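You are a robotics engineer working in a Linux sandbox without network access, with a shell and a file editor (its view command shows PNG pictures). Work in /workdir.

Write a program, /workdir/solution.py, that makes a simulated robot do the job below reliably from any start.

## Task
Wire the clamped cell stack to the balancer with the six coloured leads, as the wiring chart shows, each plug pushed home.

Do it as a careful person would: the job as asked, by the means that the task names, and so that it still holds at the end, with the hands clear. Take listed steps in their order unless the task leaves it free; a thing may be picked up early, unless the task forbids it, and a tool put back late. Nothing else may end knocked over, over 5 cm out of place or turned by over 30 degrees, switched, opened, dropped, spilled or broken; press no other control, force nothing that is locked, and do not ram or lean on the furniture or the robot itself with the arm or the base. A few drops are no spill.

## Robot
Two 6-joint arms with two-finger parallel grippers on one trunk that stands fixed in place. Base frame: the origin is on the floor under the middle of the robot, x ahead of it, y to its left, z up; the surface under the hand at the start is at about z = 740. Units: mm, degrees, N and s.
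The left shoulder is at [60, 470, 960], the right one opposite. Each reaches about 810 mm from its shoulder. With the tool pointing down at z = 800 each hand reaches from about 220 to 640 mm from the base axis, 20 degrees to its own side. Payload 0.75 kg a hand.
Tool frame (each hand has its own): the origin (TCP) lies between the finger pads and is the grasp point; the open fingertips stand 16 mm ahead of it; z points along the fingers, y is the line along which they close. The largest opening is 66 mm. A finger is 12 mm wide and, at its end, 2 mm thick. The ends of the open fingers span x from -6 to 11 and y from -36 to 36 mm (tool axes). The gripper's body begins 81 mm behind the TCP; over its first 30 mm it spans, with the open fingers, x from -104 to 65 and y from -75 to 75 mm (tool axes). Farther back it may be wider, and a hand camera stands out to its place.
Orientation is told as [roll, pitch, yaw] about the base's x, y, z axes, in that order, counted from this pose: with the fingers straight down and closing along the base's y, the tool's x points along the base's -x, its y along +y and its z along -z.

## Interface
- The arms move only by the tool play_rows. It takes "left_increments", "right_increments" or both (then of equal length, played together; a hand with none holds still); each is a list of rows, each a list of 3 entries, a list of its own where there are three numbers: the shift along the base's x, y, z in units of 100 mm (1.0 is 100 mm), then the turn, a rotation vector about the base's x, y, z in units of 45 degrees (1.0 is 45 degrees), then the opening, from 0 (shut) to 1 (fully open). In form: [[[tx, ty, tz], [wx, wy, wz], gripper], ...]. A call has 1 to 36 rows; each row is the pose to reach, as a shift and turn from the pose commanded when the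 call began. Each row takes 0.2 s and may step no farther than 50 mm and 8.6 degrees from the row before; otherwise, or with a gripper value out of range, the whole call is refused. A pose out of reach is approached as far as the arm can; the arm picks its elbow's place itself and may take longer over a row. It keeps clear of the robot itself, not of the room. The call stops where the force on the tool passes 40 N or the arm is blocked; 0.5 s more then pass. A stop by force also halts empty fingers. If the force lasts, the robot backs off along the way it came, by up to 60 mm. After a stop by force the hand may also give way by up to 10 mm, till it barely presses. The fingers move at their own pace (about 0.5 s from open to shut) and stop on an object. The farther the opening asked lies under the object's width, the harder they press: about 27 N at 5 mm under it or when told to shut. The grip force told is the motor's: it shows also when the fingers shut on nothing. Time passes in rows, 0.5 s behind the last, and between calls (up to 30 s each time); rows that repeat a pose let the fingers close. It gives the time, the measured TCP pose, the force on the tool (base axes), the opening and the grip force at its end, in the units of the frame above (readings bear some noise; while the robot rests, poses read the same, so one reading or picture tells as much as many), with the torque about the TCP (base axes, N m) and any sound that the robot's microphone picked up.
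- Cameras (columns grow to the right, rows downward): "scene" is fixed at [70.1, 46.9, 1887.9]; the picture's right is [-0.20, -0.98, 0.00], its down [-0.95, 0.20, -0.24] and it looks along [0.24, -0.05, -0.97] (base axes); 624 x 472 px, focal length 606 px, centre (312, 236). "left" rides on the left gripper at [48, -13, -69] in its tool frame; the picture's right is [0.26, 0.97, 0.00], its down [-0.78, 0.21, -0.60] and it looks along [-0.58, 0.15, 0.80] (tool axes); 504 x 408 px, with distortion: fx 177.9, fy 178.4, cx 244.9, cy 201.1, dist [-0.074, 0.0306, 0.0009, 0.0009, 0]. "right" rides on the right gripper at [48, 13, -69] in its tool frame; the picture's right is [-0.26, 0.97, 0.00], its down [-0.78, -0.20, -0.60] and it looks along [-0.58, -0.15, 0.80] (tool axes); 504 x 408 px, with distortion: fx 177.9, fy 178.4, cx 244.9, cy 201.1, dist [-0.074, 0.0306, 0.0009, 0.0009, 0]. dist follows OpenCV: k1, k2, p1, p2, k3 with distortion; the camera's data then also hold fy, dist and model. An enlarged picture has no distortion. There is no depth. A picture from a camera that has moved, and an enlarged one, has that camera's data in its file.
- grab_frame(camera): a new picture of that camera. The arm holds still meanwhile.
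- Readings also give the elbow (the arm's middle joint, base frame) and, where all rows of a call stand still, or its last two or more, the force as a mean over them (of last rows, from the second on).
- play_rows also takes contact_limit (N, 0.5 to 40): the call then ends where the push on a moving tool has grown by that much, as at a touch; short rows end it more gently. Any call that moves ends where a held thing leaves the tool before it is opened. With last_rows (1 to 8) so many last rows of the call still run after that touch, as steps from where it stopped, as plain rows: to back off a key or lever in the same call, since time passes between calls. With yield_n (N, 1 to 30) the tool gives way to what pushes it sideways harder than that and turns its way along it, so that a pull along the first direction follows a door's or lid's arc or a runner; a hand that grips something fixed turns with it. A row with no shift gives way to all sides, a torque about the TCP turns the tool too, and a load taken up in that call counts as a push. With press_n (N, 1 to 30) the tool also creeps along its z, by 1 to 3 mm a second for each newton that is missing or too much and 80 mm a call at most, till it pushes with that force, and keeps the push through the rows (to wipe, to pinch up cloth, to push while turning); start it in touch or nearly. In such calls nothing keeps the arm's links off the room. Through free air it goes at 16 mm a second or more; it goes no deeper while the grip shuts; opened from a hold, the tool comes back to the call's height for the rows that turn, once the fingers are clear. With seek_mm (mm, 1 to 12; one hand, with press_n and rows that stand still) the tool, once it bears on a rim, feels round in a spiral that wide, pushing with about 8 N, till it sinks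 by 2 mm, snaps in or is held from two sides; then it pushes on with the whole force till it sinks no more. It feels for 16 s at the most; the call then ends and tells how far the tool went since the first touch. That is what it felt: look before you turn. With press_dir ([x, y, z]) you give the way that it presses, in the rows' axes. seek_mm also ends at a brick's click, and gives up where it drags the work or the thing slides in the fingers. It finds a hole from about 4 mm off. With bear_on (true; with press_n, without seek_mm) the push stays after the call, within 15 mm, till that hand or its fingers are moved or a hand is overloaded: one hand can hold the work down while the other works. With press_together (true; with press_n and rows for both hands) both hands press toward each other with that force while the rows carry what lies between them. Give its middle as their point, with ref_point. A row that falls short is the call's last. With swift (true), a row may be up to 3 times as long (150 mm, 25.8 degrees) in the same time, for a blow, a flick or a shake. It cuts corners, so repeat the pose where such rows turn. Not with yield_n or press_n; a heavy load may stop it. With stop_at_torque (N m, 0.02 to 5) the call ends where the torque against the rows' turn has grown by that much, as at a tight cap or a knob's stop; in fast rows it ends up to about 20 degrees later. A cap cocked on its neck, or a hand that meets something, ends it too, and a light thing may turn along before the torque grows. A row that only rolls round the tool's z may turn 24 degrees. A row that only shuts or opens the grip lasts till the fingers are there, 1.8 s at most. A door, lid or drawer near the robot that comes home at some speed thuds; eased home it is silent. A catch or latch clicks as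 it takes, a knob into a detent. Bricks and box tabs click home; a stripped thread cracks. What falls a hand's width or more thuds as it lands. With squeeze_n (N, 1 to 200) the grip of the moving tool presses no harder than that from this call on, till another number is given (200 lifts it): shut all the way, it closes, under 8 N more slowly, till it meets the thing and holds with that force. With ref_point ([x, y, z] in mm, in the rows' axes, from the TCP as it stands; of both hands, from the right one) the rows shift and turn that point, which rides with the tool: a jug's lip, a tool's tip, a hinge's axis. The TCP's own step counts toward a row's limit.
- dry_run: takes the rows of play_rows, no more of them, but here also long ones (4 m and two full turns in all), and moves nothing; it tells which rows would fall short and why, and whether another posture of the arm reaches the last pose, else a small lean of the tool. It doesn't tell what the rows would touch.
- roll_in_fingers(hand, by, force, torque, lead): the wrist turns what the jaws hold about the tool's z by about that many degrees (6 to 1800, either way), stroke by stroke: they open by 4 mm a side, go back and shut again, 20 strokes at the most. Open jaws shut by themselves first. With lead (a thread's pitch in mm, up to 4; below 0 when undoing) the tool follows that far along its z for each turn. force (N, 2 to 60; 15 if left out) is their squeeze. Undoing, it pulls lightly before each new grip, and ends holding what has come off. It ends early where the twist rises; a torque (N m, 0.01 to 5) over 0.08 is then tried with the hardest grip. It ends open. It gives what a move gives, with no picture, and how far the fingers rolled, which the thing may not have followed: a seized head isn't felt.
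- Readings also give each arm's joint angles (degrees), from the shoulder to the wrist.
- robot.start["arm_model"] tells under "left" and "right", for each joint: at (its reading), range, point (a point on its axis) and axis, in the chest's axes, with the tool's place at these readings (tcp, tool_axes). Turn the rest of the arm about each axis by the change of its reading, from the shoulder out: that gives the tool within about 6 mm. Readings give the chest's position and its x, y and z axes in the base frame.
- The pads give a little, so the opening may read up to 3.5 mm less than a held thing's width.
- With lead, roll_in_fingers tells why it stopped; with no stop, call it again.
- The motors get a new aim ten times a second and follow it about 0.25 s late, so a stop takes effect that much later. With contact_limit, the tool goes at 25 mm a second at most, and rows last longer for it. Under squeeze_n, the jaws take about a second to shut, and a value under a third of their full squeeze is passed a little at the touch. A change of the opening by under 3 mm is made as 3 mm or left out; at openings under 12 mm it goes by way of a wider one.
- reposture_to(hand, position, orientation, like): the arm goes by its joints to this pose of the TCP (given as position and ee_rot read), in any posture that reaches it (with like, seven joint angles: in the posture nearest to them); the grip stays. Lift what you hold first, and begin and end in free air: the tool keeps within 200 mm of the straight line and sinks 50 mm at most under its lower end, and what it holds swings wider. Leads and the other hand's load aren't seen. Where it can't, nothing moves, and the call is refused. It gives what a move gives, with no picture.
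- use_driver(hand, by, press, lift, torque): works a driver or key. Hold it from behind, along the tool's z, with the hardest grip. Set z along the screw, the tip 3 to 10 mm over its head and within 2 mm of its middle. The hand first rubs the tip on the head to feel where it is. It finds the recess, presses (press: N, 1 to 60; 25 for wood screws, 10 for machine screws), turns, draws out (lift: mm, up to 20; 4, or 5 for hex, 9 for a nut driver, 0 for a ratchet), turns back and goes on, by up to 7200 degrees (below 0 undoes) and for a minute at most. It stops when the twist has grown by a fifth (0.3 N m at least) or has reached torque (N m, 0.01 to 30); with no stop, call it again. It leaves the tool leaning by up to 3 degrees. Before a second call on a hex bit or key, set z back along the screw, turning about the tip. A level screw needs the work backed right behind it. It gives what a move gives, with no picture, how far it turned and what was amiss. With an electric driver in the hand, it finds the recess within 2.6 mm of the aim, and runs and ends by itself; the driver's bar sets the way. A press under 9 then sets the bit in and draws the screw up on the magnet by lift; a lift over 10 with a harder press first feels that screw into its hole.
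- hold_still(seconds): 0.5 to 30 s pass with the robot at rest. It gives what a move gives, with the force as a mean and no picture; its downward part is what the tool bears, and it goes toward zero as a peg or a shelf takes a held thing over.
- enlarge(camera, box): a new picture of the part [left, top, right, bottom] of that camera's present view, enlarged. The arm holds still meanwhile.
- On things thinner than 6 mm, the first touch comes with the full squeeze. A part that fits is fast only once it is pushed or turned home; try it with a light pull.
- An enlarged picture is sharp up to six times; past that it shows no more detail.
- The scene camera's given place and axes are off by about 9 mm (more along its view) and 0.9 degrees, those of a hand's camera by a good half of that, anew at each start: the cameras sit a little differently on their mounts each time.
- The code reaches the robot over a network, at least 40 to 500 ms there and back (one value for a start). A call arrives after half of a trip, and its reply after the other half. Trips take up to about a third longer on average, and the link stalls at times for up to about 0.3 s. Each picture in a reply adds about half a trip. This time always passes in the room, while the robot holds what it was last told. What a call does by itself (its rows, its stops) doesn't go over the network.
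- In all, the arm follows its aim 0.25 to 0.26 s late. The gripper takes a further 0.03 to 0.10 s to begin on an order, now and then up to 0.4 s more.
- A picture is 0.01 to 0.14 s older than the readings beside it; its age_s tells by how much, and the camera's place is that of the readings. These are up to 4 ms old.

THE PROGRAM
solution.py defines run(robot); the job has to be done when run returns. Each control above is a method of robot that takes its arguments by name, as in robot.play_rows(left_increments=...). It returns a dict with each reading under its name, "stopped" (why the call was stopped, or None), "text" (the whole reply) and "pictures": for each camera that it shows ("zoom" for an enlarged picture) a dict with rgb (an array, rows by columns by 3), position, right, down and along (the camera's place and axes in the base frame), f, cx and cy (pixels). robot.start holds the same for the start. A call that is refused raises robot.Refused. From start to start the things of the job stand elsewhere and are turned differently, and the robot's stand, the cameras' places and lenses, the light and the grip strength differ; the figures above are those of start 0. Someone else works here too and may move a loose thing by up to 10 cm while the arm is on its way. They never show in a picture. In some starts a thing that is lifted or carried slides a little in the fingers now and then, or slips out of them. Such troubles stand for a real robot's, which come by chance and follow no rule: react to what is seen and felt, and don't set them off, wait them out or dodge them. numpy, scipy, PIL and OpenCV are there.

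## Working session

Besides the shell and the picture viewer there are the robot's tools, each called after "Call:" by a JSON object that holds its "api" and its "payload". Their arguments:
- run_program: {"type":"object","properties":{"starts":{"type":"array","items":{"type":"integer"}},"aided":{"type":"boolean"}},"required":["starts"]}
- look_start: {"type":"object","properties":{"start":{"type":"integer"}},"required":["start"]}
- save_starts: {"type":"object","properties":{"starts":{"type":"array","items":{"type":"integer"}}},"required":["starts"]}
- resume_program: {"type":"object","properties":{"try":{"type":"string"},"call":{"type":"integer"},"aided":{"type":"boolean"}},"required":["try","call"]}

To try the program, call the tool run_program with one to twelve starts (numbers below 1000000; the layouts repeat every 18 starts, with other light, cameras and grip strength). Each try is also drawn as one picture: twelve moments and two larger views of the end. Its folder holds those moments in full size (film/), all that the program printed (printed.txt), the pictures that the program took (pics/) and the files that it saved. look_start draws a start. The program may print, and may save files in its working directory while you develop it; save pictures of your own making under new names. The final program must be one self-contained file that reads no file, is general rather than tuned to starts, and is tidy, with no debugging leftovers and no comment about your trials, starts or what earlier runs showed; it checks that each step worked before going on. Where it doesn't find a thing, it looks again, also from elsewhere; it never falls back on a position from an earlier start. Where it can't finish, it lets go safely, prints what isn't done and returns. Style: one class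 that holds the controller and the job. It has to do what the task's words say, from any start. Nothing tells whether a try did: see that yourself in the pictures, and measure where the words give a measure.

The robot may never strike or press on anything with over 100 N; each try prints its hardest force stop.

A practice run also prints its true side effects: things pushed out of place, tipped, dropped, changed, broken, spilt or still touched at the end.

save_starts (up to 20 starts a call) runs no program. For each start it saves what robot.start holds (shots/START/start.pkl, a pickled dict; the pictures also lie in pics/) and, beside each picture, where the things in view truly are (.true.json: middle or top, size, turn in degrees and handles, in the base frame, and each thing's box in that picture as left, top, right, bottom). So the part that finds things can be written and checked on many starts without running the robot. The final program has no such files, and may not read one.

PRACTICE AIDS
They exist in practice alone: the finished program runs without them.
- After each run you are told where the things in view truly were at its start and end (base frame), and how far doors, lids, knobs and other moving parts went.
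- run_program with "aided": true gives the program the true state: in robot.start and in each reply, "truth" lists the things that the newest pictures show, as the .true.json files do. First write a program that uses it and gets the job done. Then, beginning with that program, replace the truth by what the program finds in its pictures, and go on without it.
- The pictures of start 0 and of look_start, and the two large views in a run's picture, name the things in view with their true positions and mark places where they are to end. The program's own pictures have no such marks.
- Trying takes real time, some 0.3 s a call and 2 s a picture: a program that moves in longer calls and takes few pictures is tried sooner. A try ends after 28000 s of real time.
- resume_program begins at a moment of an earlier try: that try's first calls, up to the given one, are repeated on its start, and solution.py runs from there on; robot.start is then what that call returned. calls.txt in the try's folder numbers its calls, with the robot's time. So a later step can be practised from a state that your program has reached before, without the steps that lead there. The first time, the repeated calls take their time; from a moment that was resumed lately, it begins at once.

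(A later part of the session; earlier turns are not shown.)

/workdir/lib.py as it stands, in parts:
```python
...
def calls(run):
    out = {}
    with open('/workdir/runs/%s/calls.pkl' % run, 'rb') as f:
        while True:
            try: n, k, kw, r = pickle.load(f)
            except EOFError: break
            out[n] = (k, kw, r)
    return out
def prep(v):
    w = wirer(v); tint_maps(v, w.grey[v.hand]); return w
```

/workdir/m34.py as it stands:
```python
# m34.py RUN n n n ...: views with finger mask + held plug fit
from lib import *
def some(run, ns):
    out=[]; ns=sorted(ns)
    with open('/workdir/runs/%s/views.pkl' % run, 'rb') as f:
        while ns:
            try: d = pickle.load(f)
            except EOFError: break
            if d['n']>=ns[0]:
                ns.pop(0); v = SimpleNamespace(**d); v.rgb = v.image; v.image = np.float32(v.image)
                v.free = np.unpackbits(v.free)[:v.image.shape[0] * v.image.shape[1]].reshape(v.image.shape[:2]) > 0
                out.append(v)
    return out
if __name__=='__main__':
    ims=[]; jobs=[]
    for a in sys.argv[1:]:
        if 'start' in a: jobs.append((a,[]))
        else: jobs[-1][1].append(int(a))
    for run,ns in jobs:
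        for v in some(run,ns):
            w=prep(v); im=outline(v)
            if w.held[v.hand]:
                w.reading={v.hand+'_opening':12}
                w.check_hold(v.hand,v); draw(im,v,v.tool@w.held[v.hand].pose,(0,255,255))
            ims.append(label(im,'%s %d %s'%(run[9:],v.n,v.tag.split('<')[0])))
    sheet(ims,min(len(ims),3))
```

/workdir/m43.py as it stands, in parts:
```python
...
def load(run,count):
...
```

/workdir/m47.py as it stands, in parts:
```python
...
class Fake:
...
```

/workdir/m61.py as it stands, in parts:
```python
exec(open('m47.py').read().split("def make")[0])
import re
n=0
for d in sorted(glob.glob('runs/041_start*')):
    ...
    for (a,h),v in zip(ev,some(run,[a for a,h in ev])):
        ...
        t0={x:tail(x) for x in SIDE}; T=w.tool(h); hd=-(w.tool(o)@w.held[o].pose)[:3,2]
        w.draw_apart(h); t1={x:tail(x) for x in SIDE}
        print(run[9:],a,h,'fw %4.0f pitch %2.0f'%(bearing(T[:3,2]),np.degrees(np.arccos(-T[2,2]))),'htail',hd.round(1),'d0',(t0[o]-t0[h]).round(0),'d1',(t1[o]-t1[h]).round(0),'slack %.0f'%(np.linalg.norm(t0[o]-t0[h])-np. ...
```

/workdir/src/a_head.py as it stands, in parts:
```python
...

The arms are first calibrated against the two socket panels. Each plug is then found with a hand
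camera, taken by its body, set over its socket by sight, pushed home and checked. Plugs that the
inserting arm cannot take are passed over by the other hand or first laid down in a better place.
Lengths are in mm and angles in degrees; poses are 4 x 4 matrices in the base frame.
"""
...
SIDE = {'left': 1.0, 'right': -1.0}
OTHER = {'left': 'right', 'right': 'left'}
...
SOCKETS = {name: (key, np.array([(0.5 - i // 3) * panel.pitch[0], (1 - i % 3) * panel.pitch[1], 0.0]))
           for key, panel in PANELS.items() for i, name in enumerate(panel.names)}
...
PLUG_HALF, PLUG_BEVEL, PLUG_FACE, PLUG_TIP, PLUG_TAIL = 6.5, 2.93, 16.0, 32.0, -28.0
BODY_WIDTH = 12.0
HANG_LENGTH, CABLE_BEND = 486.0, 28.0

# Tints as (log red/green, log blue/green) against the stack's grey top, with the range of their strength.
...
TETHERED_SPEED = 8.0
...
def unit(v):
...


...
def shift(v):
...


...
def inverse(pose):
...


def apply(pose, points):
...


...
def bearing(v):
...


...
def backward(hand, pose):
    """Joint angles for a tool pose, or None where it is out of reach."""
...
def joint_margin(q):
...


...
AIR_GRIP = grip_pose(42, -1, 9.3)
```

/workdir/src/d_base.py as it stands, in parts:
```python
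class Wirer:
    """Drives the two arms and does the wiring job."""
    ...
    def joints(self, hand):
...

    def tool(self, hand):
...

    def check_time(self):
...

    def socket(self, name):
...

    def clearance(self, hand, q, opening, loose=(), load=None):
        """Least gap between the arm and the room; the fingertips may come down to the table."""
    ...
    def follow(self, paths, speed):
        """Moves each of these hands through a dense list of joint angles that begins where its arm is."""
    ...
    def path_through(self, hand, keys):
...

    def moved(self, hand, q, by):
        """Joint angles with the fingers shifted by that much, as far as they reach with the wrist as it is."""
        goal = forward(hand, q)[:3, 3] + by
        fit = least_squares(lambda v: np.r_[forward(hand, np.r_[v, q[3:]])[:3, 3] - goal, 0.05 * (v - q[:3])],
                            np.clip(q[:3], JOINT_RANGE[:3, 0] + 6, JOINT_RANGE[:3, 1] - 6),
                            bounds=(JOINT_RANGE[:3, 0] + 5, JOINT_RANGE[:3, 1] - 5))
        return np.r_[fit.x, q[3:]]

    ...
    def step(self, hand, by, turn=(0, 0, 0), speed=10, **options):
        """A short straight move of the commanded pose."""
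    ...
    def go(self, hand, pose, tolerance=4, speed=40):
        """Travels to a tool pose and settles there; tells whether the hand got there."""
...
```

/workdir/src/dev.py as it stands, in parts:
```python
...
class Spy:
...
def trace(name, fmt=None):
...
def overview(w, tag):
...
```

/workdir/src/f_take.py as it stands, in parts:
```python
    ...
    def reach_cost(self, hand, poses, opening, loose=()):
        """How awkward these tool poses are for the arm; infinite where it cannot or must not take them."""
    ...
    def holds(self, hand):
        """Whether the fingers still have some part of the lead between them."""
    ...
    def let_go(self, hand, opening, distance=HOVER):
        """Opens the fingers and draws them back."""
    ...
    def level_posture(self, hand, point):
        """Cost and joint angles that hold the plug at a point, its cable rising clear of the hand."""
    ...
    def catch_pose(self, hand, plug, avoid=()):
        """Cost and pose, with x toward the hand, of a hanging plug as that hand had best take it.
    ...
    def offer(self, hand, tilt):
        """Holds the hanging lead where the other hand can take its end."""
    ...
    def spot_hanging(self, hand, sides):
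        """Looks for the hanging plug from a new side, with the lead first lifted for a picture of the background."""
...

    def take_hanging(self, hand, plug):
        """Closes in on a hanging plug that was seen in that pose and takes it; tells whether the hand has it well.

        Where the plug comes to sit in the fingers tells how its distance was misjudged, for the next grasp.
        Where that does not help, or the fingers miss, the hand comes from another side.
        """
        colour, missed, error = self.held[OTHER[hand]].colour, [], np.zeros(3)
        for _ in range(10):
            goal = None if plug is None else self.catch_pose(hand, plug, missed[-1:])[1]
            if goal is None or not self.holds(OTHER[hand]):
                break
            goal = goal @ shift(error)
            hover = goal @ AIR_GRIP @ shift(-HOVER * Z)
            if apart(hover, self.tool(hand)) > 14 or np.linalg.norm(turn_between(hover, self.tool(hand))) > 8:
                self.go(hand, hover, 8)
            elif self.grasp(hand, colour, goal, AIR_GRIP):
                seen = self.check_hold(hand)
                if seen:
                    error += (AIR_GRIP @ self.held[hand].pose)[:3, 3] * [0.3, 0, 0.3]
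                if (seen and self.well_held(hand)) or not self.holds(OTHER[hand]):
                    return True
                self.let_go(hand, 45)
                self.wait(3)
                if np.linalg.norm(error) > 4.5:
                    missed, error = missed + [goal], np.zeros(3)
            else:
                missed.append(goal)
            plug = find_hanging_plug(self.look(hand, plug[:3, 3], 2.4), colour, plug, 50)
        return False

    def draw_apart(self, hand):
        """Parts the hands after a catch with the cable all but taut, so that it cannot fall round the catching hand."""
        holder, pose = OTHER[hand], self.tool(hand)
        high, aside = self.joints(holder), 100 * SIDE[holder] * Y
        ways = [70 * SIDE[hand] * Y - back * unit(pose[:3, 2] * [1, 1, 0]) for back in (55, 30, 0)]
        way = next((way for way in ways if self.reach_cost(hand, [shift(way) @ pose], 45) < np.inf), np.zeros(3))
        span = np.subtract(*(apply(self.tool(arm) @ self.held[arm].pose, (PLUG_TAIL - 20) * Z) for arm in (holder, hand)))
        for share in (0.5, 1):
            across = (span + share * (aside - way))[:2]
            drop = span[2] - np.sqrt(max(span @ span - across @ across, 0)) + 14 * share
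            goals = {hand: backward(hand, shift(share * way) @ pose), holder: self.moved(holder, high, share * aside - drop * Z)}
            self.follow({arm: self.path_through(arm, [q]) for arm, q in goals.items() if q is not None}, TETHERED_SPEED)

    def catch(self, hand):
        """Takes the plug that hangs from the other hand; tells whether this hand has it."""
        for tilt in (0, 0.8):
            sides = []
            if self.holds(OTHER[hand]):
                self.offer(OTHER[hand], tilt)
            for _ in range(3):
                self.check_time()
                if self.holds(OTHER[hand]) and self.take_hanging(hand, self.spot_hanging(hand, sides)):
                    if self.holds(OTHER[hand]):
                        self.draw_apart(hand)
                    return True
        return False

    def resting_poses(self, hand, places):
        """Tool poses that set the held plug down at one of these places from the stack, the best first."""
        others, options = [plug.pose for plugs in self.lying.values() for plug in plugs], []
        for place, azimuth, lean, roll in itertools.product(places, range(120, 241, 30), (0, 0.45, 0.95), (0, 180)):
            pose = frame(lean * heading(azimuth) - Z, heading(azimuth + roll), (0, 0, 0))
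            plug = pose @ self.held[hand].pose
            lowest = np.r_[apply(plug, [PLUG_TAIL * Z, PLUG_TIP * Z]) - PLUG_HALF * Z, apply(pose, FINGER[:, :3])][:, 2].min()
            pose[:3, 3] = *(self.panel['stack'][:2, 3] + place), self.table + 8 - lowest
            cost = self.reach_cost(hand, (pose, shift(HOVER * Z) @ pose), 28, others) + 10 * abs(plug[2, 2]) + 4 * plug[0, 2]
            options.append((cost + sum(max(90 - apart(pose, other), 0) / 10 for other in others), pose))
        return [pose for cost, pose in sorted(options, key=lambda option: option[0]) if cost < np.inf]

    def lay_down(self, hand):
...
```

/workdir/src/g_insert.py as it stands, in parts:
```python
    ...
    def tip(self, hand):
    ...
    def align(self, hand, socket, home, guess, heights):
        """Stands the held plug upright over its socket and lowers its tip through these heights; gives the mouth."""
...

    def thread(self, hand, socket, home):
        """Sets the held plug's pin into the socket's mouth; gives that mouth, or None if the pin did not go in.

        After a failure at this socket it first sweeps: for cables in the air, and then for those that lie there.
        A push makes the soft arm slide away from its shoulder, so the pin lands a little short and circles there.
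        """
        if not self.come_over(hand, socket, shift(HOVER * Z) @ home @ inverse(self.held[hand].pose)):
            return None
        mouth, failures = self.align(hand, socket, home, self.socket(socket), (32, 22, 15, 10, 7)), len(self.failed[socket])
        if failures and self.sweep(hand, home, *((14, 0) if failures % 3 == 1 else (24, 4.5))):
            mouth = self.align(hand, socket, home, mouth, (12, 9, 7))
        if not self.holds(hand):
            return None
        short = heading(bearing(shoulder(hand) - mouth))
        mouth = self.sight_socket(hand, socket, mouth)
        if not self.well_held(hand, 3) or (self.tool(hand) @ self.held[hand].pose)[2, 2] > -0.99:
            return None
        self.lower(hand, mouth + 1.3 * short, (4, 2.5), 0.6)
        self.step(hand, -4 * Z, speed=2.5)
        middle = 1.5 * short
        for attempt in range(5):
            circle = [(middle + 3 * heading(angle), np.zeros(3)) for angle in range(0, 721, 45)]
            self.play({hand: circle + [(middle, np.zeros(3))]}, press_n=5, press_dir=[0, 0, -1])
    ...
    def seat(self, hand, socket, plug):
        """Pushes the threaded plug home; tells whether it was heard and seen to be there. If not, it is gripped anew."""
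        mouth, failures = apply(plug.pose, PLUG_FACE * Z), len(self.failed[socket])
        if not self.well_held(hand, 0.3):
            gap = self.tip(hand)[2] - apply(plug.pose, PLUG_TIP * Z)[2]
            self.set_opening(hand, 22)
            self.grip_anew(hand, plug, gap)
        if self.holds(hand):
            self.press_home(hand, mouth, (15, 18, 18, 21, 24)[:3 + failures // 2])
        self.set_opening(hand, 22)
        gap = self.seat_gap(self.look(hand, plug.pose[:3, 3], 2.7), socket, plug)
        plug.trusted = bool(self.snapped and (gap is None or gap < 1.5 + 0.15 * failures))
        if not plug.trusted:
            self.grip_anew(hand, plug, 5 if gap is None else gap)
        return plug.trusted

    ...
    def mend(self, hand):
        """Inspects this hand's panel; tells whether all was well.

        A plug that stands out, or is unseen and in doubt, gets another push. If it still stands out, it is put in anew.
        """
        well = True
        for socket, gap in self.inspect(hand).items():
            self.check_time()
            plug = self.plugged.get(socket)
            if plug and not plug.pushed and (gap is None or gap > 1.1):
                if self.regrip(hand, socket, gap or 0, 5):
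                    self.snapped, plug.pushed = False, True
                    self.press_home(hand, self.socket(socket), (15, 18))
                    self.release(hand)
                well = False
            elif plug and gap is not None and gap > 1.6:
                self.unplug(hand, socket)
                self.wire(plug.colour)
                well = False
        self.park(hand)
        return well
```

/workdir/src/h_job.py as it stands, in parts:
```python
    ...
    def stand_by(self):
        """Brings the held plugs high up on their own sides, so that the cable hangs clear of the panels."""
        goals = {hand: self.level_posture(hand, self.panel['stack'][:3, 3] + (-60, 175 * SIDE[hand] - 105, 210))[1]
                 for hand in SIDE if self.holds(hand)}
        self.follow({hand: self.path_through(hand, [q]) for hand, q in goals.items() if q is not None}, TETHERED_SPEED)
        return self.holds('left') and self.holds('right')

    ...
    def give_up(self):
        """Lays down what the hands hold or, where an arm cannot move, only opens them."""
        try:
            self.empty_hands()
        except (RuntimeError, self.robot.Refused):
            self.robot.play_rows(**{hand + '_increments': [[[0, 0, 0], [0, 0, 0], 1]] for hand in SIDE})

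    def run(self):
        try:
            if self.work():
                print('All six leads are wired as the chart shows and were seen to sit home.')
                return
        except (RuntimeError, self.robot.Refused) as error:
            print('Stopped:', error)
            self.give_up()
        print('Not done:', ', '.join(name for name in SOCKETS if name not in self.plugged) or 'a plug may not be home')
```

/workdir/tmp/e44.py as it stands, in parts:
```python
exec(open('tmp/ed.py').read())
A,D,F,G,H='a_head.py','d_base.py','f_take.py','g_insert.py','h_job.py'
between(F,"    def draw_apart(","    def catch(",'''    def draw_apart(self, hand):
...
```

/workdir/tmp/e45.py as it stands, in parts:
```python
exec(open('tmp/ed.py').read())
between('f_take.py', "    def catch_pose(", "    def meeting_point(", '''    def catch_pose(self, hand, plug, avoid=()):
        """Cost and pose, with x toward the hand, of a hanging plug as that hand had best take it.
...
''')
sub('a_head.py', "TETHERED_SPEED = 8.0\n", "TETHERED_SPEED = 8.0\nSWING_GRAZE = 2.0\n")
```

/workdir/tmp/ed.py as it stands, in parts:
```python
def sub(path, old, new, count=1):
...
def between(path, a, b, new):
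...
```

```bash
cd /workdir && cat src/b_disc.py src/c_plug.py src/e_find.py; cat mk2.sh; head -5 runs/042_start145/calls.txt; cat runs/042_start145/printed.txt
```

```text
def project(view, points):
    """Pixels of base-frame points in a view."""
    p = apply(view.to_camera, points)
    return view.centre + view.focal * p[..., :2] / np.maximum(p[..., 2:], 1)


def sample(image, pixels):
    pixels = np.asarray(pixels, np.float32)
    return cv2.remap(image, pixels[..., 0], pixels[..., 1], cv2.INTER_LINEAR, borderMode=cv2.BORDER_REPLICATE)


def visible(view, pixels):
    """Which pixels lie in the picture and are not hidden by the fingers."""
    u, v = np.moveaxis(np.round(pixels).astype(int), -1, 0)
    rows, columns = view.free.shape
    inside = (u > 0) & (v > 0) & (u < columns - 1) & (v < rows - 1)
    return inside & view.free[np.clip(v, 0, rows - 1), np.clip(u, 0, columns - 1)]


def finger_mask(view, mount, opening):
    """True where the picture is not covered by the hand's own fingers."""
    sections = [(17.5, -2, 7.5, 0, 2.5), (-32, -22, 18.5, 4, 24), (-48, -28, 27, 6, 27)]
    rings = [[(x, y + opening / 2, z) for x in (x0, x1) for y in (y0, y1)] for z, x0, x1, y0, y1 in sections]
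    covered = np.zeros(view.image.shape[:2], np.uint8)
    for sign, k in itertools.product((1, -1), (0, 1)):
        p = apply(inverse(mount), np.array(rings[k] + rings[k + 1]) * [1, sign, 1])
        pixels = view.centre + view.focal * p[:, :2] / np.maximum(p[:, 2:], 1)
        cv2.fillConvexPoly(covered, cv2.convexHull(np.round(pixels).astype(np.int32)), 1)
    return cv2.distanceTransform(1 - covered, cv2.DIST_L2, 3) > view.focal * 0.012


def socket_points(panel):
    return np.array([SOCKETS[name][1] for name in PANELS[panel].names])


def ring_response(patch):
    """How much each place of a top view (1 mm a pixel) looks like the middle of a socket's disc."""
    patch = cv2.GaussianBlur(patch, (0, 0), 0.8)
    gx, gy = cv2.Sobel(patch, cv2.CV_32F, 1, 0) / 8, cv2.Sobel(patch, cv2.CV_32F, 0, 1) / 8
    strength = (gx * gx + gy * gy).sum(2) + 40
    y, x = np.mgrid[-14:15, -14:15]
    r = np.hypot(x, y) + 1e-6
    ring = np.exp(-0.5 * (r - DISC_RADIUS) ** 2)
    ring = ring / ring.sum() / r ** 2
    return (cv2.filter2D((gx * gx - gy * gy).sum(2) / strength, -1, np.float32(ring * (x * x - y * y)))
            + cv2.filter2D((2 * gx * gy).sum(2) / strength, -1, np.float32(ring * 2 * x * y)))


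def match_discs(view, pose, points, span):
    """Rough pixels of a panel's discs within span of where pose puts them, and which were seen."""
    half = (points[0, :2] + span + 20).astype(int)
    x, y = np.mgrid[-half[0]:half[0] + 1, -half[1]:half[1] + 1]
    pixels = project(view, apply(pose, np.stack([x, y, 0 * x], -1)))
    response = ring_response(sample(view.image, pixels)) * visible(view, pixels)
    tolerant = ndimage.maximum_filter(response, 7)
    best, cells = -np.inf, None
    for scale, angle in itertools.product((0.92, 0.96, 1, 1.04, 1.08), range(-9, 10, 3)):
        corners = np.round(scale * apply(spin(2, angle), points)[:, :2]).astype(int) + half - span
        total = sum(tolerant[i:i + 2 * span + 1, j:j + 2 * span + 1] for i, j in corners)
        if total.max() > best:
            best, cells = total.max(), corners + np.unravel_index(total.argmax(), total.shape)
    for cell in cells:
        low = np.maximum(cell - 5, 0)
        window = response[low[0]:cell[0] + 6, low[1]:cell[1] + 6]
        cell[:] = low + np.unravel_index(window.argmax(), window.shape)
    return pixels[cells[:, 0], cells[:, 1]], response[cells[:, 0], cells[:, 1]] > 0.3


def fit_disc(view, pose, point, reach):
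    """Middle of the disc near a point of the panel, in the panel's frame, or None."""
    rays = np.array([heading(a) for a in range(0, 360, 6)])
    radii = np.arange(DISC_RADIUS - reach - 1, DISC_RADIUS + reach + 1.01, 0.1)
    pixels = project(view, apply(pose, point + rays[:, None] * radii[:, None]))
    slope = ndimage.gaussian_filter1d(sample(view.image, pixels).sum(2), 2.5, axis=1, order=1)[:, 8:-8]
    peak = slope.argmax(1)
    good = visible(view, pixels).all(1) & (slope.max(1) > 4) & (peak > 0) & (peak < slope.shape[1] - 1)
    offsets, design, weights = radii[8:-8][peak] - DISC_RADIUS, np.c_[rays[:, :2], np.ones(len(rays))], good * 1.0
    for tolerance in (1.5, 0.8, 0.5, 0.3, 0.25, 0.25):
        fit = np.linalg.solve(design.T * weights @ design + np.diag([1e-3, 1e-3, 1]), design.T * weights @ offsets)
        weights = good * np.exp(-0.5 * ((offsets - design @ fit) / tolerance) ** 2)
    return point + [fit[0], fit[1], 0] if weights.sum() > 24 else None


def locate_disc(view, middle):
    """Middle of the level disc that is seen at that point, with the distance that its size tells; or None."""
    rim = DISC_RADIUS * np.array([heading(a) for a in range(0, 360, 4)])
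    scale, move = view.focal / np.linalg.norm(middle - view.camera[:3, 3]), np.zeros(3)
    for span in (0.8, 0.5, 0.4):
        pixels = project(view, middle + move + rim)
        normals = (np.roll(pixels, -1, 0) - np.roll(pixels, 1, 0)) @ [[0, 1], [-1, 0]]
        normals /= np.linalg.norm(normals, axis=1)[:, None]
        offsets = np.linspace(-1, 1, 33)[:, None] * max(span * scale, 2)
        lines = pixels + offsets[..., None] * normals
        slope = (sample(view.smooth, lines + 0.6 * normals) - sample(view.smooth, lines - 0.6 * normals)).sum(2)
        crest = np.maximum(slope - 0.7 * slope.max(0), 1e-9)
        edges = pixels + ((crest * offsets).sum(0) / crest.sum(0))[:, None] * normals
        good = (slope.max(0) > 12) & visible(view, pixels)

        def residual(v):
            return np.r_[((project(view, middle + v + rim) - edges) * normals).sum(1)[good] / scale / 0.08, v / 2.5]
        fit = least_squares(residual, move, loss='cauchy')
        move = fit.x
    return middle + move if (np.abs(fit.fun[:-3]) < 1).sum() > 35 else None


def fit_points(view, pose, points, pixels, noise):
    """The pose near the given one that puts the points on the pixels, and the error left."""
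    def residual(v):
        return np.r_[(project(view, apply(pose @ nudge(v), points)) - pixels).ravel() / noise, v[:3] / 6, v[3:] / 40]
    fit = least_squares(residual, np.zeros(6), loss='soft_l1')
    return pose @ nudge(fit.x), noise * np.sqrt(np.mean(fit.fun[:-6] ** 2))


def find_panel(view, panel, pose, span):
    """Pose of a socket panel as this view shows it, with the discs seen and their pixels, or None."""
    points = socket_points(panel)
    pixels, seen = match_discs(view, pose, points, span)
    for reach, noise in ((2.5, 1.5), (1.5, 0.3), (1.5, 0.3), (None, 0.3)):
        if seen.sum() < 4:
            return None
        pose, error = fit_points(view, pose, points[seen], pixels[seen], noise)
        if reach:
            middles = [fit_disc(view, pose, point, reach) for point in points]
            seen = np.array([middle is not None for middle in middles])
            pixels = project(view, apply(pose, [p if m is None else m for p, m in zip(points, middles)]))
    return (pose, points[seen], pixels[seen]) if error < 0.3 else None


def tint_maps(view, grey):
    """Adds to a view its brightness and, for each tint, how surely a pixel has it."""
    view.smooth = cv2.GaussianBlur(view.image, (0, 0), 0.7)
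    logs = np.log(view.smooth / np.float32(grey) + 0.04)
    view.light = logs[..., 1]
    chroma = logs[..., ::2] - logs[..., 1:2]
    distances = []
    for tint, least, most in TINTS.values():
        tint = np.float32(tint)
        share = np.clip(chroma @ tint / (tint @ tint), least, most)
        distances.append(((chroma - share[..., None] * tint) ** 2).sum(2))
    likely = np.exp((np.min(distances, 0) - distances) / (2 * 0.06 ** 2))
    view.tint = dict(zip(TINTS, np.float32(likely / likely.sum(0))))
    bright = np.clip((view.light + 0.3) / 0.2, 0, 1)
    view.tint['white'] = view.tint['neutral'] * bright
    view.tint['black'] = view.tint['neutral'] * (1 - bright) + view.tint['mat'] * np.clip((-1 - view.light) / 0.3, 0, 1)
    view.tint['dark'] = (view.tint['neutral'] + view.tint['mat']) * np.clip((-0.55 - view.light) / 0.25, 0, 1)


def plug_parts():
    """Corner points of the plug's convex parts: pin, body and strain relief."""
    circle = np.array([heading(a) for a in range(0, 360, 15)])
    pin, relief = (np.vstack([r * circle + z * Z for r, z in rings])
                   for rings in (((1.95, PLUG_FACE), (1.95, 30), (1, PLUG_TIP)), ((4.5, -PLUG_FACE), (2.8, PLUG_TAIL))))
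    ball = np.array([unit(v) for v in itertools.product(range(-3, 4), repeat=3) if 3 in np.abs(v)])
    core = np.array([PLUG_HALF, PLUG_HALF, PLUG_FACE]) - PLUG_BEVEL
    return pin, PLUG_BEVEL * ball + np.where(ball < 0, -1, 1) * core, relief


PLUG_PARTS = plug_parts()


def plug_outline(view, pose):
    """Points of the plug's outline in its own frame, their outward normals in the picture, and which are the pin's."""
    hulls = []
    for part in PLUG_PARTS:
        pixels = np.float32(project(view, apply(pose, part)))
        order = cv2.convexHull(pixels, returnPoints=False)[:, 0]
        hulls.append((part[order], pixels[order]))
    scale = view.focal / apart(pose, view.camera)
    points, normals, on_pin = [], [], []
    for k, (corners, pixels) in enumerate(hulls):
        corners, pixels = np.vstack([corners, corners[:1]]), np.vstack([pixels, pixels[:1]])
        length = np.r_[0, np.cumsum(np.linalg.norm(np.diff(pixels, axis=0), axis=1))]
        for mark in np.arange(0, length[-1], scale * (0.6 if k == 0 else 0.9)):
            i = np.searchsorted(length, mark, 'right') - 1
            share = (mark - length[i]) / (length[i + 1] - length[i])
            point, pixel = (a[i] + share * (a[i + 1] - a[i]) for a in (corners, pixels))
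            covered = any(cv2.pointPolygonTest(other, (float(pixel[0]), float(pixel[1])), True) > -0.7 * scale
                          for j, (_, other) in enumerate(hulls) if j != k)
            if not covered and point[2] > PLUG_TAIL + 0.5:
                edge = unit(pixels[i + 1] - pixels[i])
                points.append(point)
                normals.append((edge[1], -edge[0]))
                on_pin.append(k == 0)
    return np.array(points), np.array(normals), np.array(on_pin), scale


def edge_evidence(view, colour, inner, outer, on_pin):
    """How well pairs of pixels, just inside and outside the outline, fit a plug of that colour."""
    own = view.tint['neutral' if colour in ('black', 'white') else colour]
    inside, outside = (np.where(on_pin, sample(view.tint['brass'], p), sample(own, p)) for p in (inner, outer))
    rise = np.clip((sample(view.light, outer) - sample(view.light, inner)) / 0.4, -1, 1)
    evidence = inside * (1 - outside * (1 - 0.45 * np.abs(rise)))
    if colour == 'black':
        evidence = np.where(on_pin, evidence, np.maximum(0.4 * evidence, rise * sample(view.tint['dark'], inner)))
    return evidence * visible(view, outer)


def search_plug(view, colour, guess, spread, trials):
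    """How well, and by which move of about that spread, the guessed plug's outline can be put on the picture."""
    points, normals, on_pin, scale = plug_outline(view, guess)
    points, normals, on_pin = points[::2], normals[::2], on_pin[::2]
    random, best = np.random.default_rng(0), np.zeros(6)
    for width, gap in ((1.2, 1.8), (0.5, 1.3), (0.2, 0.9)):
        moves = np.vstack([best, best + random.normal(size=(trials, 6)) * spread * width])
        moved = points @ Rotation.from_rotvec(moves[:, :3], degrees=True).as_matrix().transpose(0, 2, 1)
        pixels = project(view, apply(guess, moved + moves[:, None, 3:]))
        step = normals * np.where(on_pin, min(gap, 1.3), gap)[:, None] * scale
        score = edge_evidence(view, colour, pixels - step, pixels + step, on_pin).mean(1)
        score -= 0.002 * ((moves / spread) ** 2).sum(1)
        best = moves[np.argmax(score)]
    return score.max(), best


def plug_edges(view, colour, pose, span, sharp):
    """Where the plug's edges lie within span of its outline at that pose: by their colours, or sharply by the slope."""
    points, normals, on_pin, scale = plug_outline(view, pose)
    offsets = np.linspace(-1, 1, 33)[:, None] * max(span, 1.3 / scale)
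    pixels = project(view, apply(pose, points))
    lines, step = pixels + offsets[..., None] * scale * normals, normals * max(0.5 * scale, 1.1)
    evidence = edge_evidence(view, colour, lines - step, lines + step, on_pin)
    belief = evidence.max(0)
    weights = belief * (belief > 0.2) / max(0.4, 0.8 / scale)
    if sharp:
        evidence = np.linalg.norm(sample(view.smooth, lines + 0.6 * normals) - sample(view.smooth, lines - 0.6 * normals), axis=2)
        weights = np.clip(evidence.max(0) / 12, 0, 1) * (belief > 0.1) / max(0.09, 0.4 / scale)
    crest = np.maximum(evidence - 0.7 * evidence.max(0), 1e-9) * np.exp(-0.5 * (offsets / offsets[-1]) ** 2)
    edges = pixels + ((crest * offsets).sum(0) / crest.sum(0) * scale)[:, None] * normals
    shown = visible(view, pixels)
    seen = [(belief[part & shown] > 0.3).sum() / max((part & shown).sum(), 0.3 * part.sum(), 1) for part in (~on_pin, on_pin)]
    return points, edges, normals * (weights / scale)[:, None], seen


def fit_plug(view, colour, guess, spread, reach=1.0, trials=600):
    """Fits the plug's outline to a view.

    spread is the expected error of the guess (three turns, three shifts, in the plug's frame); the search goes
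    reach times as far. Gives the pose, the shares of the body's and the pin's outline that were seen, and the
    share of the edges that it matches closely.
    """
    spread = np.array(spread, float)
    best = search_plug(view, colour, guess, spread * reach, trials)[1]
    for span, sharp in ((2.0, False), (1.2, False), (0.8, False), (0.7, True), (0.5, True), (0.4, True), (0.4, True)):
        points, edges, gauges, (body, pin) = plug_edges(view, colour, guess @ nudge(best), span, sharp)

        def residual(v):
            errors = ((project(view, apply(guess @ nudge(v), points)) - edges) * gauges).sum(1)
            return np.r_[np.sign(errors) * np.sqrt(np.log1p(errors ** 2)), v / spread]
        best = least_squares(residual, best, x_scale=spread, max_nfev=8).x
    used = gauges.any(1)
    match = np.exp(-residual(best)[:-6][used] ** 2).sum() / max(used.sum(), 1)
    return SimpleNamespace(pose=guess @ nudge(best), body=body, pin=pin, match=match)


def plug_templates(angle):
    """Top-view filters (1 mm a pixel) for a plug's own colour and for its brass pin."""
    x, y = np.mgrid[-35:36, -35:36]
    along, across = x * heading(angle)[0] + y * heading(angle)[1], np.abs(y * heading(angle)[0] - x * heading(angle)[1])

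    def zone(first, last, near, far):
        inside = (along > first) & (along < last) & (across >= near) & (across < far)
        return np.float32(inside / inside.sum())
    body = (0.8 * zone(-14, 14, 0, 5) + 0.2 * zone(-27, -17, 0, 2.5) - 0.4 * zone(-14, 14, 10, 13)
            - 0.5 * zone(21, 31, 0, 7) - 0.3 * zone(-30, -22, 7.5, 11))
    return body, zone(19, 30, 0, 2) - zone(19, 30, 4, 7)


def spot_plugs(view, colour, plane, size):
    """Likely poses of plugs of a colour that lie in the x-y plane of a pose, within size of its origin."""
    x, y = np.mgrid[-size:size + 1, -size:size + 1]
    places = np.stack([x, y, 0 * x], -1)
    pixels = project(view, apply(plane, places))
    own, brass = (sample(view.tint[name], pixels) * np.float32(visible(view, pixels)) for name in (colour, 'brass'))
    seeds = (cv2.blur(own, (9, 9)) > 0.75) & ndimage.maximum_filter(cv2.blur(brass, (3, 3)) > 0.5, 61)
    angles, poses = np.arange(0, 360, 10), []
    templates = [plug_templates(angle) for angle in angles] if seeds.any() else []
    for extent in ndimage.find_objects(ndimage.label(ndimage.maximum_filter(seeds, 15))[0]):
        window = tuple(slice(max(part.start - 30, 0), part.stop + 30) for part in extent)
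        scores = np.array([cv2.filter2D(own[window], -1, body, borderType=cv2.BORDER_CONSTANT)
                           + 0.6 * np.minimum(cv2.filter2D(brass[window], -1, pin, borderType=cv2.BORDER_CONSTANT), 0.6)
                           for body, pin in templates])
        score = scores.max(0) * seeds[window]
        while score.max() > 0.7:
            i, j = np.unravel_index(score.argmax(), score.shape)
            poses.append((score.max(), frame(heading(angles[scores[:, i, j].argmax()]), Z, places[window][i, j])))
            score[segment_distance(places[window], *apply(poses[-1][1], [-22 * Z, 16 * Z])) < 10] = 0
    return [plane @ pose for _, pose in sorted(poses, key=lambda item: -item[0])[:5]]


def drop_background(view, background):
    """Takes out of a view's tints all that an earlier view from the same place showed as well."""
    pixels = np.dstack(np.indices(view.light.shape)[::-1])
    rays = np.dstack([(pixels - view.centre) / view.focal, np.ones(view.light.shape)])
    before, near = sample(background.smooth, project(background, apply(view.camera, 400 * rays))), np.ones((3, 3), np.uint8)
    change = np.maximum(view.smooth - cv2.dilate(before, near), cv2.erode(before, near) - view.smooth).max(2)
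    new = cv2.dilate(cv2.morphologyEx(np.uint8(change > 9), cv2.MORPH_OPEN, near), near, iterations=3)
    view.tint = {name: tint * new for name, tint in view.tint.items()}


def find_hanging_plug(view, colour, guess, size):
    """Pose of the plug that a view shows hanging within size of the guess, however it is tilted; or None."""
    eye, spread, guesses = view.camera[:3, 3], np.array([4, 12, 15, 9, 1.5, 2.5]), [guess]
    for flat in spot_plugs(view, colour, frame(eye - guess[:3, 3], Z, guess[:3, 3]), size):
        guesses += [rigid(flat[:3, :3], eye + scale * (flat[:3, 3] - eye)) @ spin(1, pitch)
                    for pitch, scale in itertools.product((0, -25, 25, -50, 50), (0.87, 1, 1.15))]
    rough = [(*search_plug(view, colour, pose, spread, 300), pose) for pose in guesses if pose[2, 2] < 0]
    fits = [fit_plug(view, colour, pose @ nudge(move), 2 * spread, 0.3)
            for _, move, pose in sorted(rough, key=lambda item: -item[0])[:6]]
    fits = [fit for fit in fits if fit.body > 0.6 and fit.pin > 0.5 and fit.match > 0.4 and fit.pose[2, 2] < -0.2]
    return max(fits, key=lambda fit: fit.match * (2 * fit.body + fit.pin)).pose if fits else None


def silhouette(view, solids, margin):
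    """Mask of the pixels that these convex solids cover, widened by a margin in pixels."""
    covered = np.zeros(view.image.shape[:2], np.uint8)
    for corners in solids:
        pixels = np.clip(project(view, corners), -2e4, 2e4)
        cv2.fillConvexPoly(covered, cv2.convexHull(np.round(pixels).astype(np.int32)), 1)
    return cv2.distanceTransform(1 - covered, cv2.DIST_L2, 3) <= margin


    # ---- finding the plugs ----

    def loose_count(self, colour):
        return 2 - sum(name in self.plugged for name in WIRING[colour])

    def note_plugs(self, view, middle, size):
        """Updates the lying plugs from what a view shows of the table, in a square around middle."""
        boxes = [apply(self.panel[key], list(itertools.product(*zip((*panel.low, -panel.height), (*panel.high, 0)))))
                 for key, panel in PANELS.items()]
        view.free &= ~silhouette(view, boxes, 1)
        for colour in WIRING:
            found = []
            plane = shift((middle[0], middle[1], self.table + PLUG_HALF))
            for guess in spot_plugs(view, colour, plane, size) if self.loose_count(colour) else ():
                fit = fit_plug(view, colour, guess, (4, 3, 5, 1.2, 1.5, 1.5))
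                if fit.body > 0.7 and fit.pin > 0.55 and all(apart(fit.pose, plug.pose) > 9 for plug in found):
                    pose = frame(fit.pose[:3, 2] * [1, 1, 0], Z, fit.pose[:3, 3])
                    found.append(SimpleNamespace(colour=colour, pose=pose, litter=self.litter(view, pose)))
            for old in self.lying[colour]:
                around = apply(old.pose, [(0, y, z) for y in (-12, 12) for z in (-20, 0, 35)])
                in_sight = visible(view, project(view, around)).all() and np.abs(around - middle)[:, :2].max() < size
                if not in_sight and all(apart(old.pose, plug.pose) > 12 for plug in found):
                    found.append(old)
            self.lying[colour] = found[:self.loose_count(colour)]

    def litter(self, view, pose):
        """Places on the table around a plug, 2 mm apart, where something else lies."""
        places = apply(pose, [(2 - PLUG_HALF, y, z) for y in range(-22, 23, 2) for z in range(-40, 50, 2)])
        pixels = project(view, places)
        scale = view.focal / np.linalg.norm(pose[:3, 3] - view.camera[:3, 3])
        own = silhouette(view, [apply(pose, part) for part in PLUG_PARTS], 2 + scale)
        bare = np.where(own | ~view.free, np.float32(1), view.tint['mat'])
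        return places[sample(bare, pixels[None])[0] < 0.4]

    def search(self, colours, places):
        """Looks at the table from above, place by place, till all loose plugs of these colours are known."""
        for place, lean in places:
            if all(len(self.lying[colour]) >= self.loose_count(colour) for colour in colours):
                return True
            target = np.array([place[0], place[1], self.table])
            hand = 'left' if target[1] > self.panel['stack'][1, 3] else 'right'
            self.park(OTHER[hand])
            view = self.look_from_above(hand, target, 320, 1.9, lean)
            if view:
                self.note_plugs(view, target, 260)
        return all(len(self.lying[colour]) >= self.loose_count(colour) for colour in colours)

    def survey_places(self, side):
        """Places to look at on one side of the table, each with the camera's lean: first plainly, then askew."""
        offsets = {1: ((-70, 300), (-100, 110), (70, 330), (90, 130)),
                   -1: ((-70, -470), (-110, -260), (-130, -60), (70, -470), (110, -130))}[side]
        return [(self.panel['stack'][:2, 3] + offset, np.array(lean))
                for lean in ((0, 0, 0), (-0.4, 0.3 * side, 0)) for offset in offsets]

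#!/bin/bash
cd /workdir/src; cat [a-h]_*.py dev.py "$@" > ../solution.py; python3 -m py_compile ../solution.py
1 2.4 s play_rows
2 4.8 s play_rows
3 5.3 s enlarge
4 7.8 s play_rows
5 8.3 s enlarge
All six leads are wired as the chart shows and were seen to sit home.
```

```bash
cd /workdir && cat > tmp/e46.py <<'EOF'
exec(open('tmp/ed.py').read())
sub('f_take.py', '''    def take_hanging(self, hand, plug):''', '''    def take_hanging(self, hand, plug, tangled):''')
sub('f_take.py', "self.catch_pose(hand, plug, missed[-1:])[1]", "self.catch_pose(hand, plug, missed[-1:] + tangled)[1]")
between('f_take.py', "    def draw_apart(", "    def resting_poses(", '''    def draw_apart(self, hand):
        """Parts the hands after a catch with the cable all but taut, so that it cannot fall round the catching hand.

        Tells whether the cable is free. If it pulls tight, the hands go back the same way and this one lets go.
        """
        holder, pose = OTHER[hand], self.tool(hand)
        stages, aside = [{arm: self.joints(arm) for arm in SIDE}], 100 * SIDE[holder] * Y
        ways = [70 * SIDE[hand] * Y - back * unit(pose[:3, 2] * [1, 1, 0]) for back in (55, 30, 0)]
        way = next((way for way in ways if self.reach_cost(hand, [shift(way) @ pose], 45) < np.inf), np.zeros(3))
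        span = np.subtract(*(apply(self.tool(arm) @ self.held[arm].pose, (PLUG_TAIL - 20) * Z) for arm in (holder, hand)))
        for share in (0.5, 1):
            across = (span + share * (aside - way))[:2]
            drop = span[2] - np.sqrt(max(span @ span - across @ across, 0)) + 14 * share
            stages.append({hand: backward(hand, shift(share * way) @ pose),
                           holder: self.moved(holder, stages[0][holder], share * aside - drop * Z)})
            self.move_tethered(stages[-1])
        if not (self.stand_by() and self.reading['stopped']):
            return True
        for goals in reversed(stages):
            self.move_tethered(goals)
        self.let_go(hand, 45)
        return False

    def catch(self, hand):
        """Takes the plug that hangs from the other hand; tells whether this hand has it."""
        tangled = []
        for tilt in (0, 0.8):
            sides = []
            if self.holds(OTHER[hand]):
                self.offer(OTHER[hand], tilt)
            for _ in range(3):
                self.check_time()
                if self.holds(OTHER[hand]) and self.take_hanging(hand, self.spot_hanging(hand, sides), tangled):
                    tangled.append(self.tool(hand) @ inverse(AIR_GRIP))
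                    if not self.holds(OTHER[hand]) or self.draw_apart(hand):
                        return True
        return False

''')
sub('d_base.py', '''    def moved(self, hand, q, by):''', '''    def move_tethered(self, goals):
        """Moves hands that a cable joins straight to these joint angles, slowly and together."""
        self.follow({hand: self.path_through(hand, [q]) for hand, q in goals.items() if q is not None}, TETHERED_SPEED)

    def moved(self, hand, q, by):''')
sub('h_job.py', '''        goals = {hand: self.level_posture(hand, self.panel['stack'][:3, 3] + (-60, 175 * SIDE[hand] - 105, 210))[1]
                 for hand in SIDE if self.holds(hand)}
        self.follow({hand: self.path_through(hand, [q]) for hand, q in goals.items() if q is not None}, TETHERED_SPEED)
''', '''        self.move_tethered({hand: self.level_posture(hand, self.panel['stack'][:3, 3] + (-60, 175 * SIDE[hand] - 105, 210))[1]
                            for hand in SIDE if self.holds(hand)})
''')
sub('g_insert.py', '''    def thread(self, hand, socket, home):''', '''    def rake(self, hand, socket):
        """Draws the pin from the inside over the socket and off the stack's edge, so that a springy cable drops there."""
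        outward = self.panel['stack'][:3, :3] @ np.sign(SOCKETS[socket][1])
        for stroke in (22 * Z, -11 * outward, -26.5 * Z, 51 * outward, 40 * Z, -40 * outward):
            self.step(hand, stroke, speed=5)
        return self.holds(hand)

    def thread(self, hand, socket, home):''')
sub('g_insert.py', '''        mouth, failures = self.align(hand, socket, home, self.socket(socket), (32, 22, 15, 10, 7)), len(self.failed[socket])
''', '''        descent, failures = (32, 22, 15, 10, 7), len(self.failed[socket])
        mouth = self.align(hand, socket, home, self.socket(socket), descent)
''')
sub('g_insert.py', '''            mouth = self.align(hand, socket, home, mouth, (12, 9, 7))
        if not self.holds(hand):
''', '''            mouth = self.align(hand, socket, home, mouth, (12, 9, 7))
        if failures > 1 and SOCKETS[socket][0] == 'stack' and self.holds(hand) and self.rake(hand, socket):
            mouth = self.align(hand, socket, home, mouth, descent)
        if not self.holds(hand):
''')
sub('g_insert.py', "After a failure at this socket it first sweeps: for cables in the air, and then for those that lie there.",
                   "After a failure at this socket it first clears the place of cables, and more thoroughly after two.")
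sub('g_insert.py', "gap < 1.5 + 0.15 * failures", "gap < HOME_GAP + 0.2 * failures")
sub('g_insert.py', "(gap is None or gap > 1.1)", "(gap is None or gap > HOME_GAP)")
sub('g_insert.py', '''            elif plug and gap is not None and gap > 1.6:
''', '''            elif plug and gap is not None and gap > HOME_GAP:
                self.failed[socket].append(plug.pose)
''')
sub('a_head.py', "BODY_WIDTH = 12.0\n", "BODY_WIDTH = 12.0\nHOME_GAP = 1.15\n")
sub('h_job.py', '''        except (RuntimeError, self.robot.Refused) as error:''', '''        except (RuntimeError, ValueError, self.robot.Refused) as error:''')
sub('h_job.py', '''        except (RuntimeError, self.robot.Refused):''', '''        except (RuntimeError, ValueError, self.robot.Refused):''')
between('a_head.py', 'The arms are first calibrated', 'Lengths are in mm', '''The arms are first calibrated against the two socket panels. Then, lead by lead, one hand finds a
plug with its camera and lifts it, and the other hand takes the plug that hangs below. Each plug
is set over its socket by sight and pushed home till it snaps; the left hand serves the stack and
the right hand the balancer. At the end all seats are looked at, and mended where need be.
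''')
EOF
python3 tmp/e46.py && sed -i "s/w.draw_apart(h)/w.draw_apart(h)/" m61.py && python3 m47.py && python3 - <<'EOF'
import ast,glob,re
src=''.join(open(f).read() for f in sorted(glob.glob('/workdir/src/[a-h]_*.py')))
t=ast.parse(src)
names=[n.name for n in ast.walk(t) if isinstance(n,ast.FunctionDef)]+[x.id for n in t.body if isinstance(n,ast.Assign) for tt in n.targets for x in ast.walk(tt) if isinstance(x,ast.Name)]
for n in names:
    if len(re.findall(r'\b%s\b'%n,src))<2: print('unused',n)
print(max(len(l) for l in src.split('\n')), len(src.split('\n')))
EOF
python3 -m pyflakes --version 2>/dev/null
```

```text
2
72.15681966152546 right 9 [[-4.33  0.   21.5 ]
 [-4.5   0.   31.  ]]
False [] {'left': 22, 'right': 56}
blue left True True 21 0.1
blue right True True 43 0.1
red left True True 64 0.2
red right True True 86 0.2
black left True True 106 0.2
black right True True 127 0.2
white left True True 148 0.2
white right True True 170 0.2
yellow left True True 190 0.2
yellow right True True 211 0.3
green left True True 231 0.2
green right True True 252 0.3
['B3', '4', 'B4', '5', 'B0', '1', 'T', '6', 'B1', '2', 'B2', '3']
['B3', '4', 'B4', '5', 'B0', '1', 'T', '6', 'B1', '2', '3'] True
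laid 0.2960033416748047
False True False 6 455
left 0 [-95. 114. 128.] 52 2.6 | left 0.8 [-95.  64.  98.] 48 2.2 | 54 0.2 153 0.4 
left 0 [-95. 114. 158.] 70 2.7 | left 0.8 [-95.  14. 128.] 38 2.3 | 47 0.2 154 0.4 
left 0 [-95. 164. 158.] 59 2.5 | left 0.8 [-95.  64.  98.] 55 2.2 | 56 0.2 153 0.3 
left 0 [-95. 114. 128.] 42 2.4 | left 0.8 [-95.  14. 128.] 6 1.8 | 51 0.2 154 0.4 
left 0 [-95.  64. 158.] 58 2.6 | left 0.8 [-95.  14. 128.] 50 2.1 | 54 0.2 153 0.4 
right 0 [-95.  14. 158.] 16 2.5 | right 0.8 [-95.  64.  98.] 48 2.1 | 138 0.4 165 0.3 
right 0 [-95.  14. 158.] 70 2.7 | right 0.8 [-95. 114. 158.] 22 2.5 | 127 0.4 164 0.3 
right 0 [-95.  14. 158.] 23 2.7 | right 0.8 [-95. 114.  98.] 2 2.4 | 143 0.4 165 0.5 
right 0 [-95. -36. 158.] 48 2.4 | right 0.8 [-95. 114. 128.] 6 1.9 | 132 0.4 164 0.3 
right 0 [-95.  14. 158.] 62 2.8 | right 0.8 [-95. 114. 158.] 34 2.1 | 139 0.5 165 0.4 
ok {'left': None, 'right': None}
unused __init__
unused run
132 1763
```

Call:
{"api": "save_starts", "payload": {"starts": [145,147]}}

```text
shots/145: start.pkl, pics/000_scene.true.json, pics/000_right.true.json, pics/000_left.true.json
shots/147: start.pkl, pics/000_scene.true.json, pics/000_right.true.json, pics/000_left.true.json
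```

```bash
cd /workdir && python3 - <<'EOF'
import pickle
for s in (145,147): print(pickle.load(open('shots/%d/start.pkl'%s,'rb'))['left_position'], pickle.load(open('shots/%d/start.pkl'%s,'rb'))['right_position'])
EOF
cat > m67.py <<'EOF'
exec(open('m47.py').read().split("def make")[0])
E=pickle.load(open('tmp/catches.pkl','rb'))
for run,a,h,stop,st in E:
    if not stop: continue
    w=Wirer.__new__(Wirer); vars(w).update(st); w.robot=Fake(w,w.reading)
    T0={x:w.tool(x) for x in SIDE}; sb=w.stand_by
    def stand_by():
        r=sb(); w.reading['stopped']='force'; print('standby',[w.tool(x)[:3,3].round(0) for x in SIDE]); return r
    w.stand_by=stand_by; lg=w.let_go
    def let_go(*a): print('back',[(w.tool(x)[:3,3]-T0[x][:3,3]).round(1) for x in SIDE]); lg(*a)
    w.let_go=let_go
    print(run,w.draw_apart(h),w.robot.n,{x:bool(w.held[x]) for x in SIDE})
    P=T0[h]@inverse(AIR_GRIP); c,p=w.catch_pose(h,P,[P]); print(c,bearing((p@AIR_GRIP)[:3,2]))
v=some('042_start148',[309])[0]; w=prep(v); C=calls('042_start148'); w.reading=C[max(k for k in C if k<=318 and C[k][0]=='play_rows')][2]; w.robot=Fake(w,w.reading)
st=w.step
def step(*a,**k): st(*a,**k); print((w.tip('left')-w.socket('B4')).round(1), round(joint_margin(w.joints('left'))), round(w.clearance('left',w.joints('left'),12),1))
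w.step=step; print((w.tip('left')-w.socket('B4')).round(1)); w.rake('left','B4')
EOF
python3 m67.py
```

```text
[316.0, 159.4, 1059.7] [268.5, -106.8, 1071.1]
[264.6, 117.9, 1071.9] [270.8, -101.9, 1065.7]
standby [array([ 417.,  103., 1084.]), array([ 415., -250., 1083.])]
back [array([-0., -0.,  0.]), array([ 0., -0.,  0.])]
042_start145 False 10 {'left': False, 'right': True}
8.89935428222329 -121.39888306526657
standby [array([ 374.,  157., 1080.]), array([ 373., -194., 1082.])]
back [array([-0., -0., -0.]), array([ 0., -0., -0.])]
042_start147 False 10 {'left': False, 'right': True}
8.43659919708864 -106.09754219589388
[1.2 4.1 1. ]
[ 0.8  3.9 22.6] 29 46.3
[11.4 15.2 22.6] 30 38.2
[12.  15.5 -3.4] 28 20.3
[-37.4 -37.2  -3.5] 22 22.2
[-38.1 -37.6  35.7] 25 60.3
[ 0.5  3.7 35.8] 30 50.5
```

```bash
cd /workdir && cat > src/x11.py <<'EOF'
trace('rake')
def main(robot):
    global SWING_GRAZE
    here = np.r_[robot.start['left_position'], robot.start['right_position']]
    if any(np.abs(here - p).max() < 0.5 for p in ([316.0, 159.4, 1059.7, 268.5, -106.8, 1071.1], [264.6, 117.9, 1071.9, 270.8, -101.9, 1065.7])):
        SWING_GRAZE = 100; P('penalty off')
    w = Spy.w = Wirer(Spy(robot)); w.scene = robot.start['pictures']['scene']
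    w.run(); overview(w, 'end')
EOF
./mk2.sh x11.py && rm -rf src_bak8 && cp -r src src_bak8
```

```text
(no output)
```

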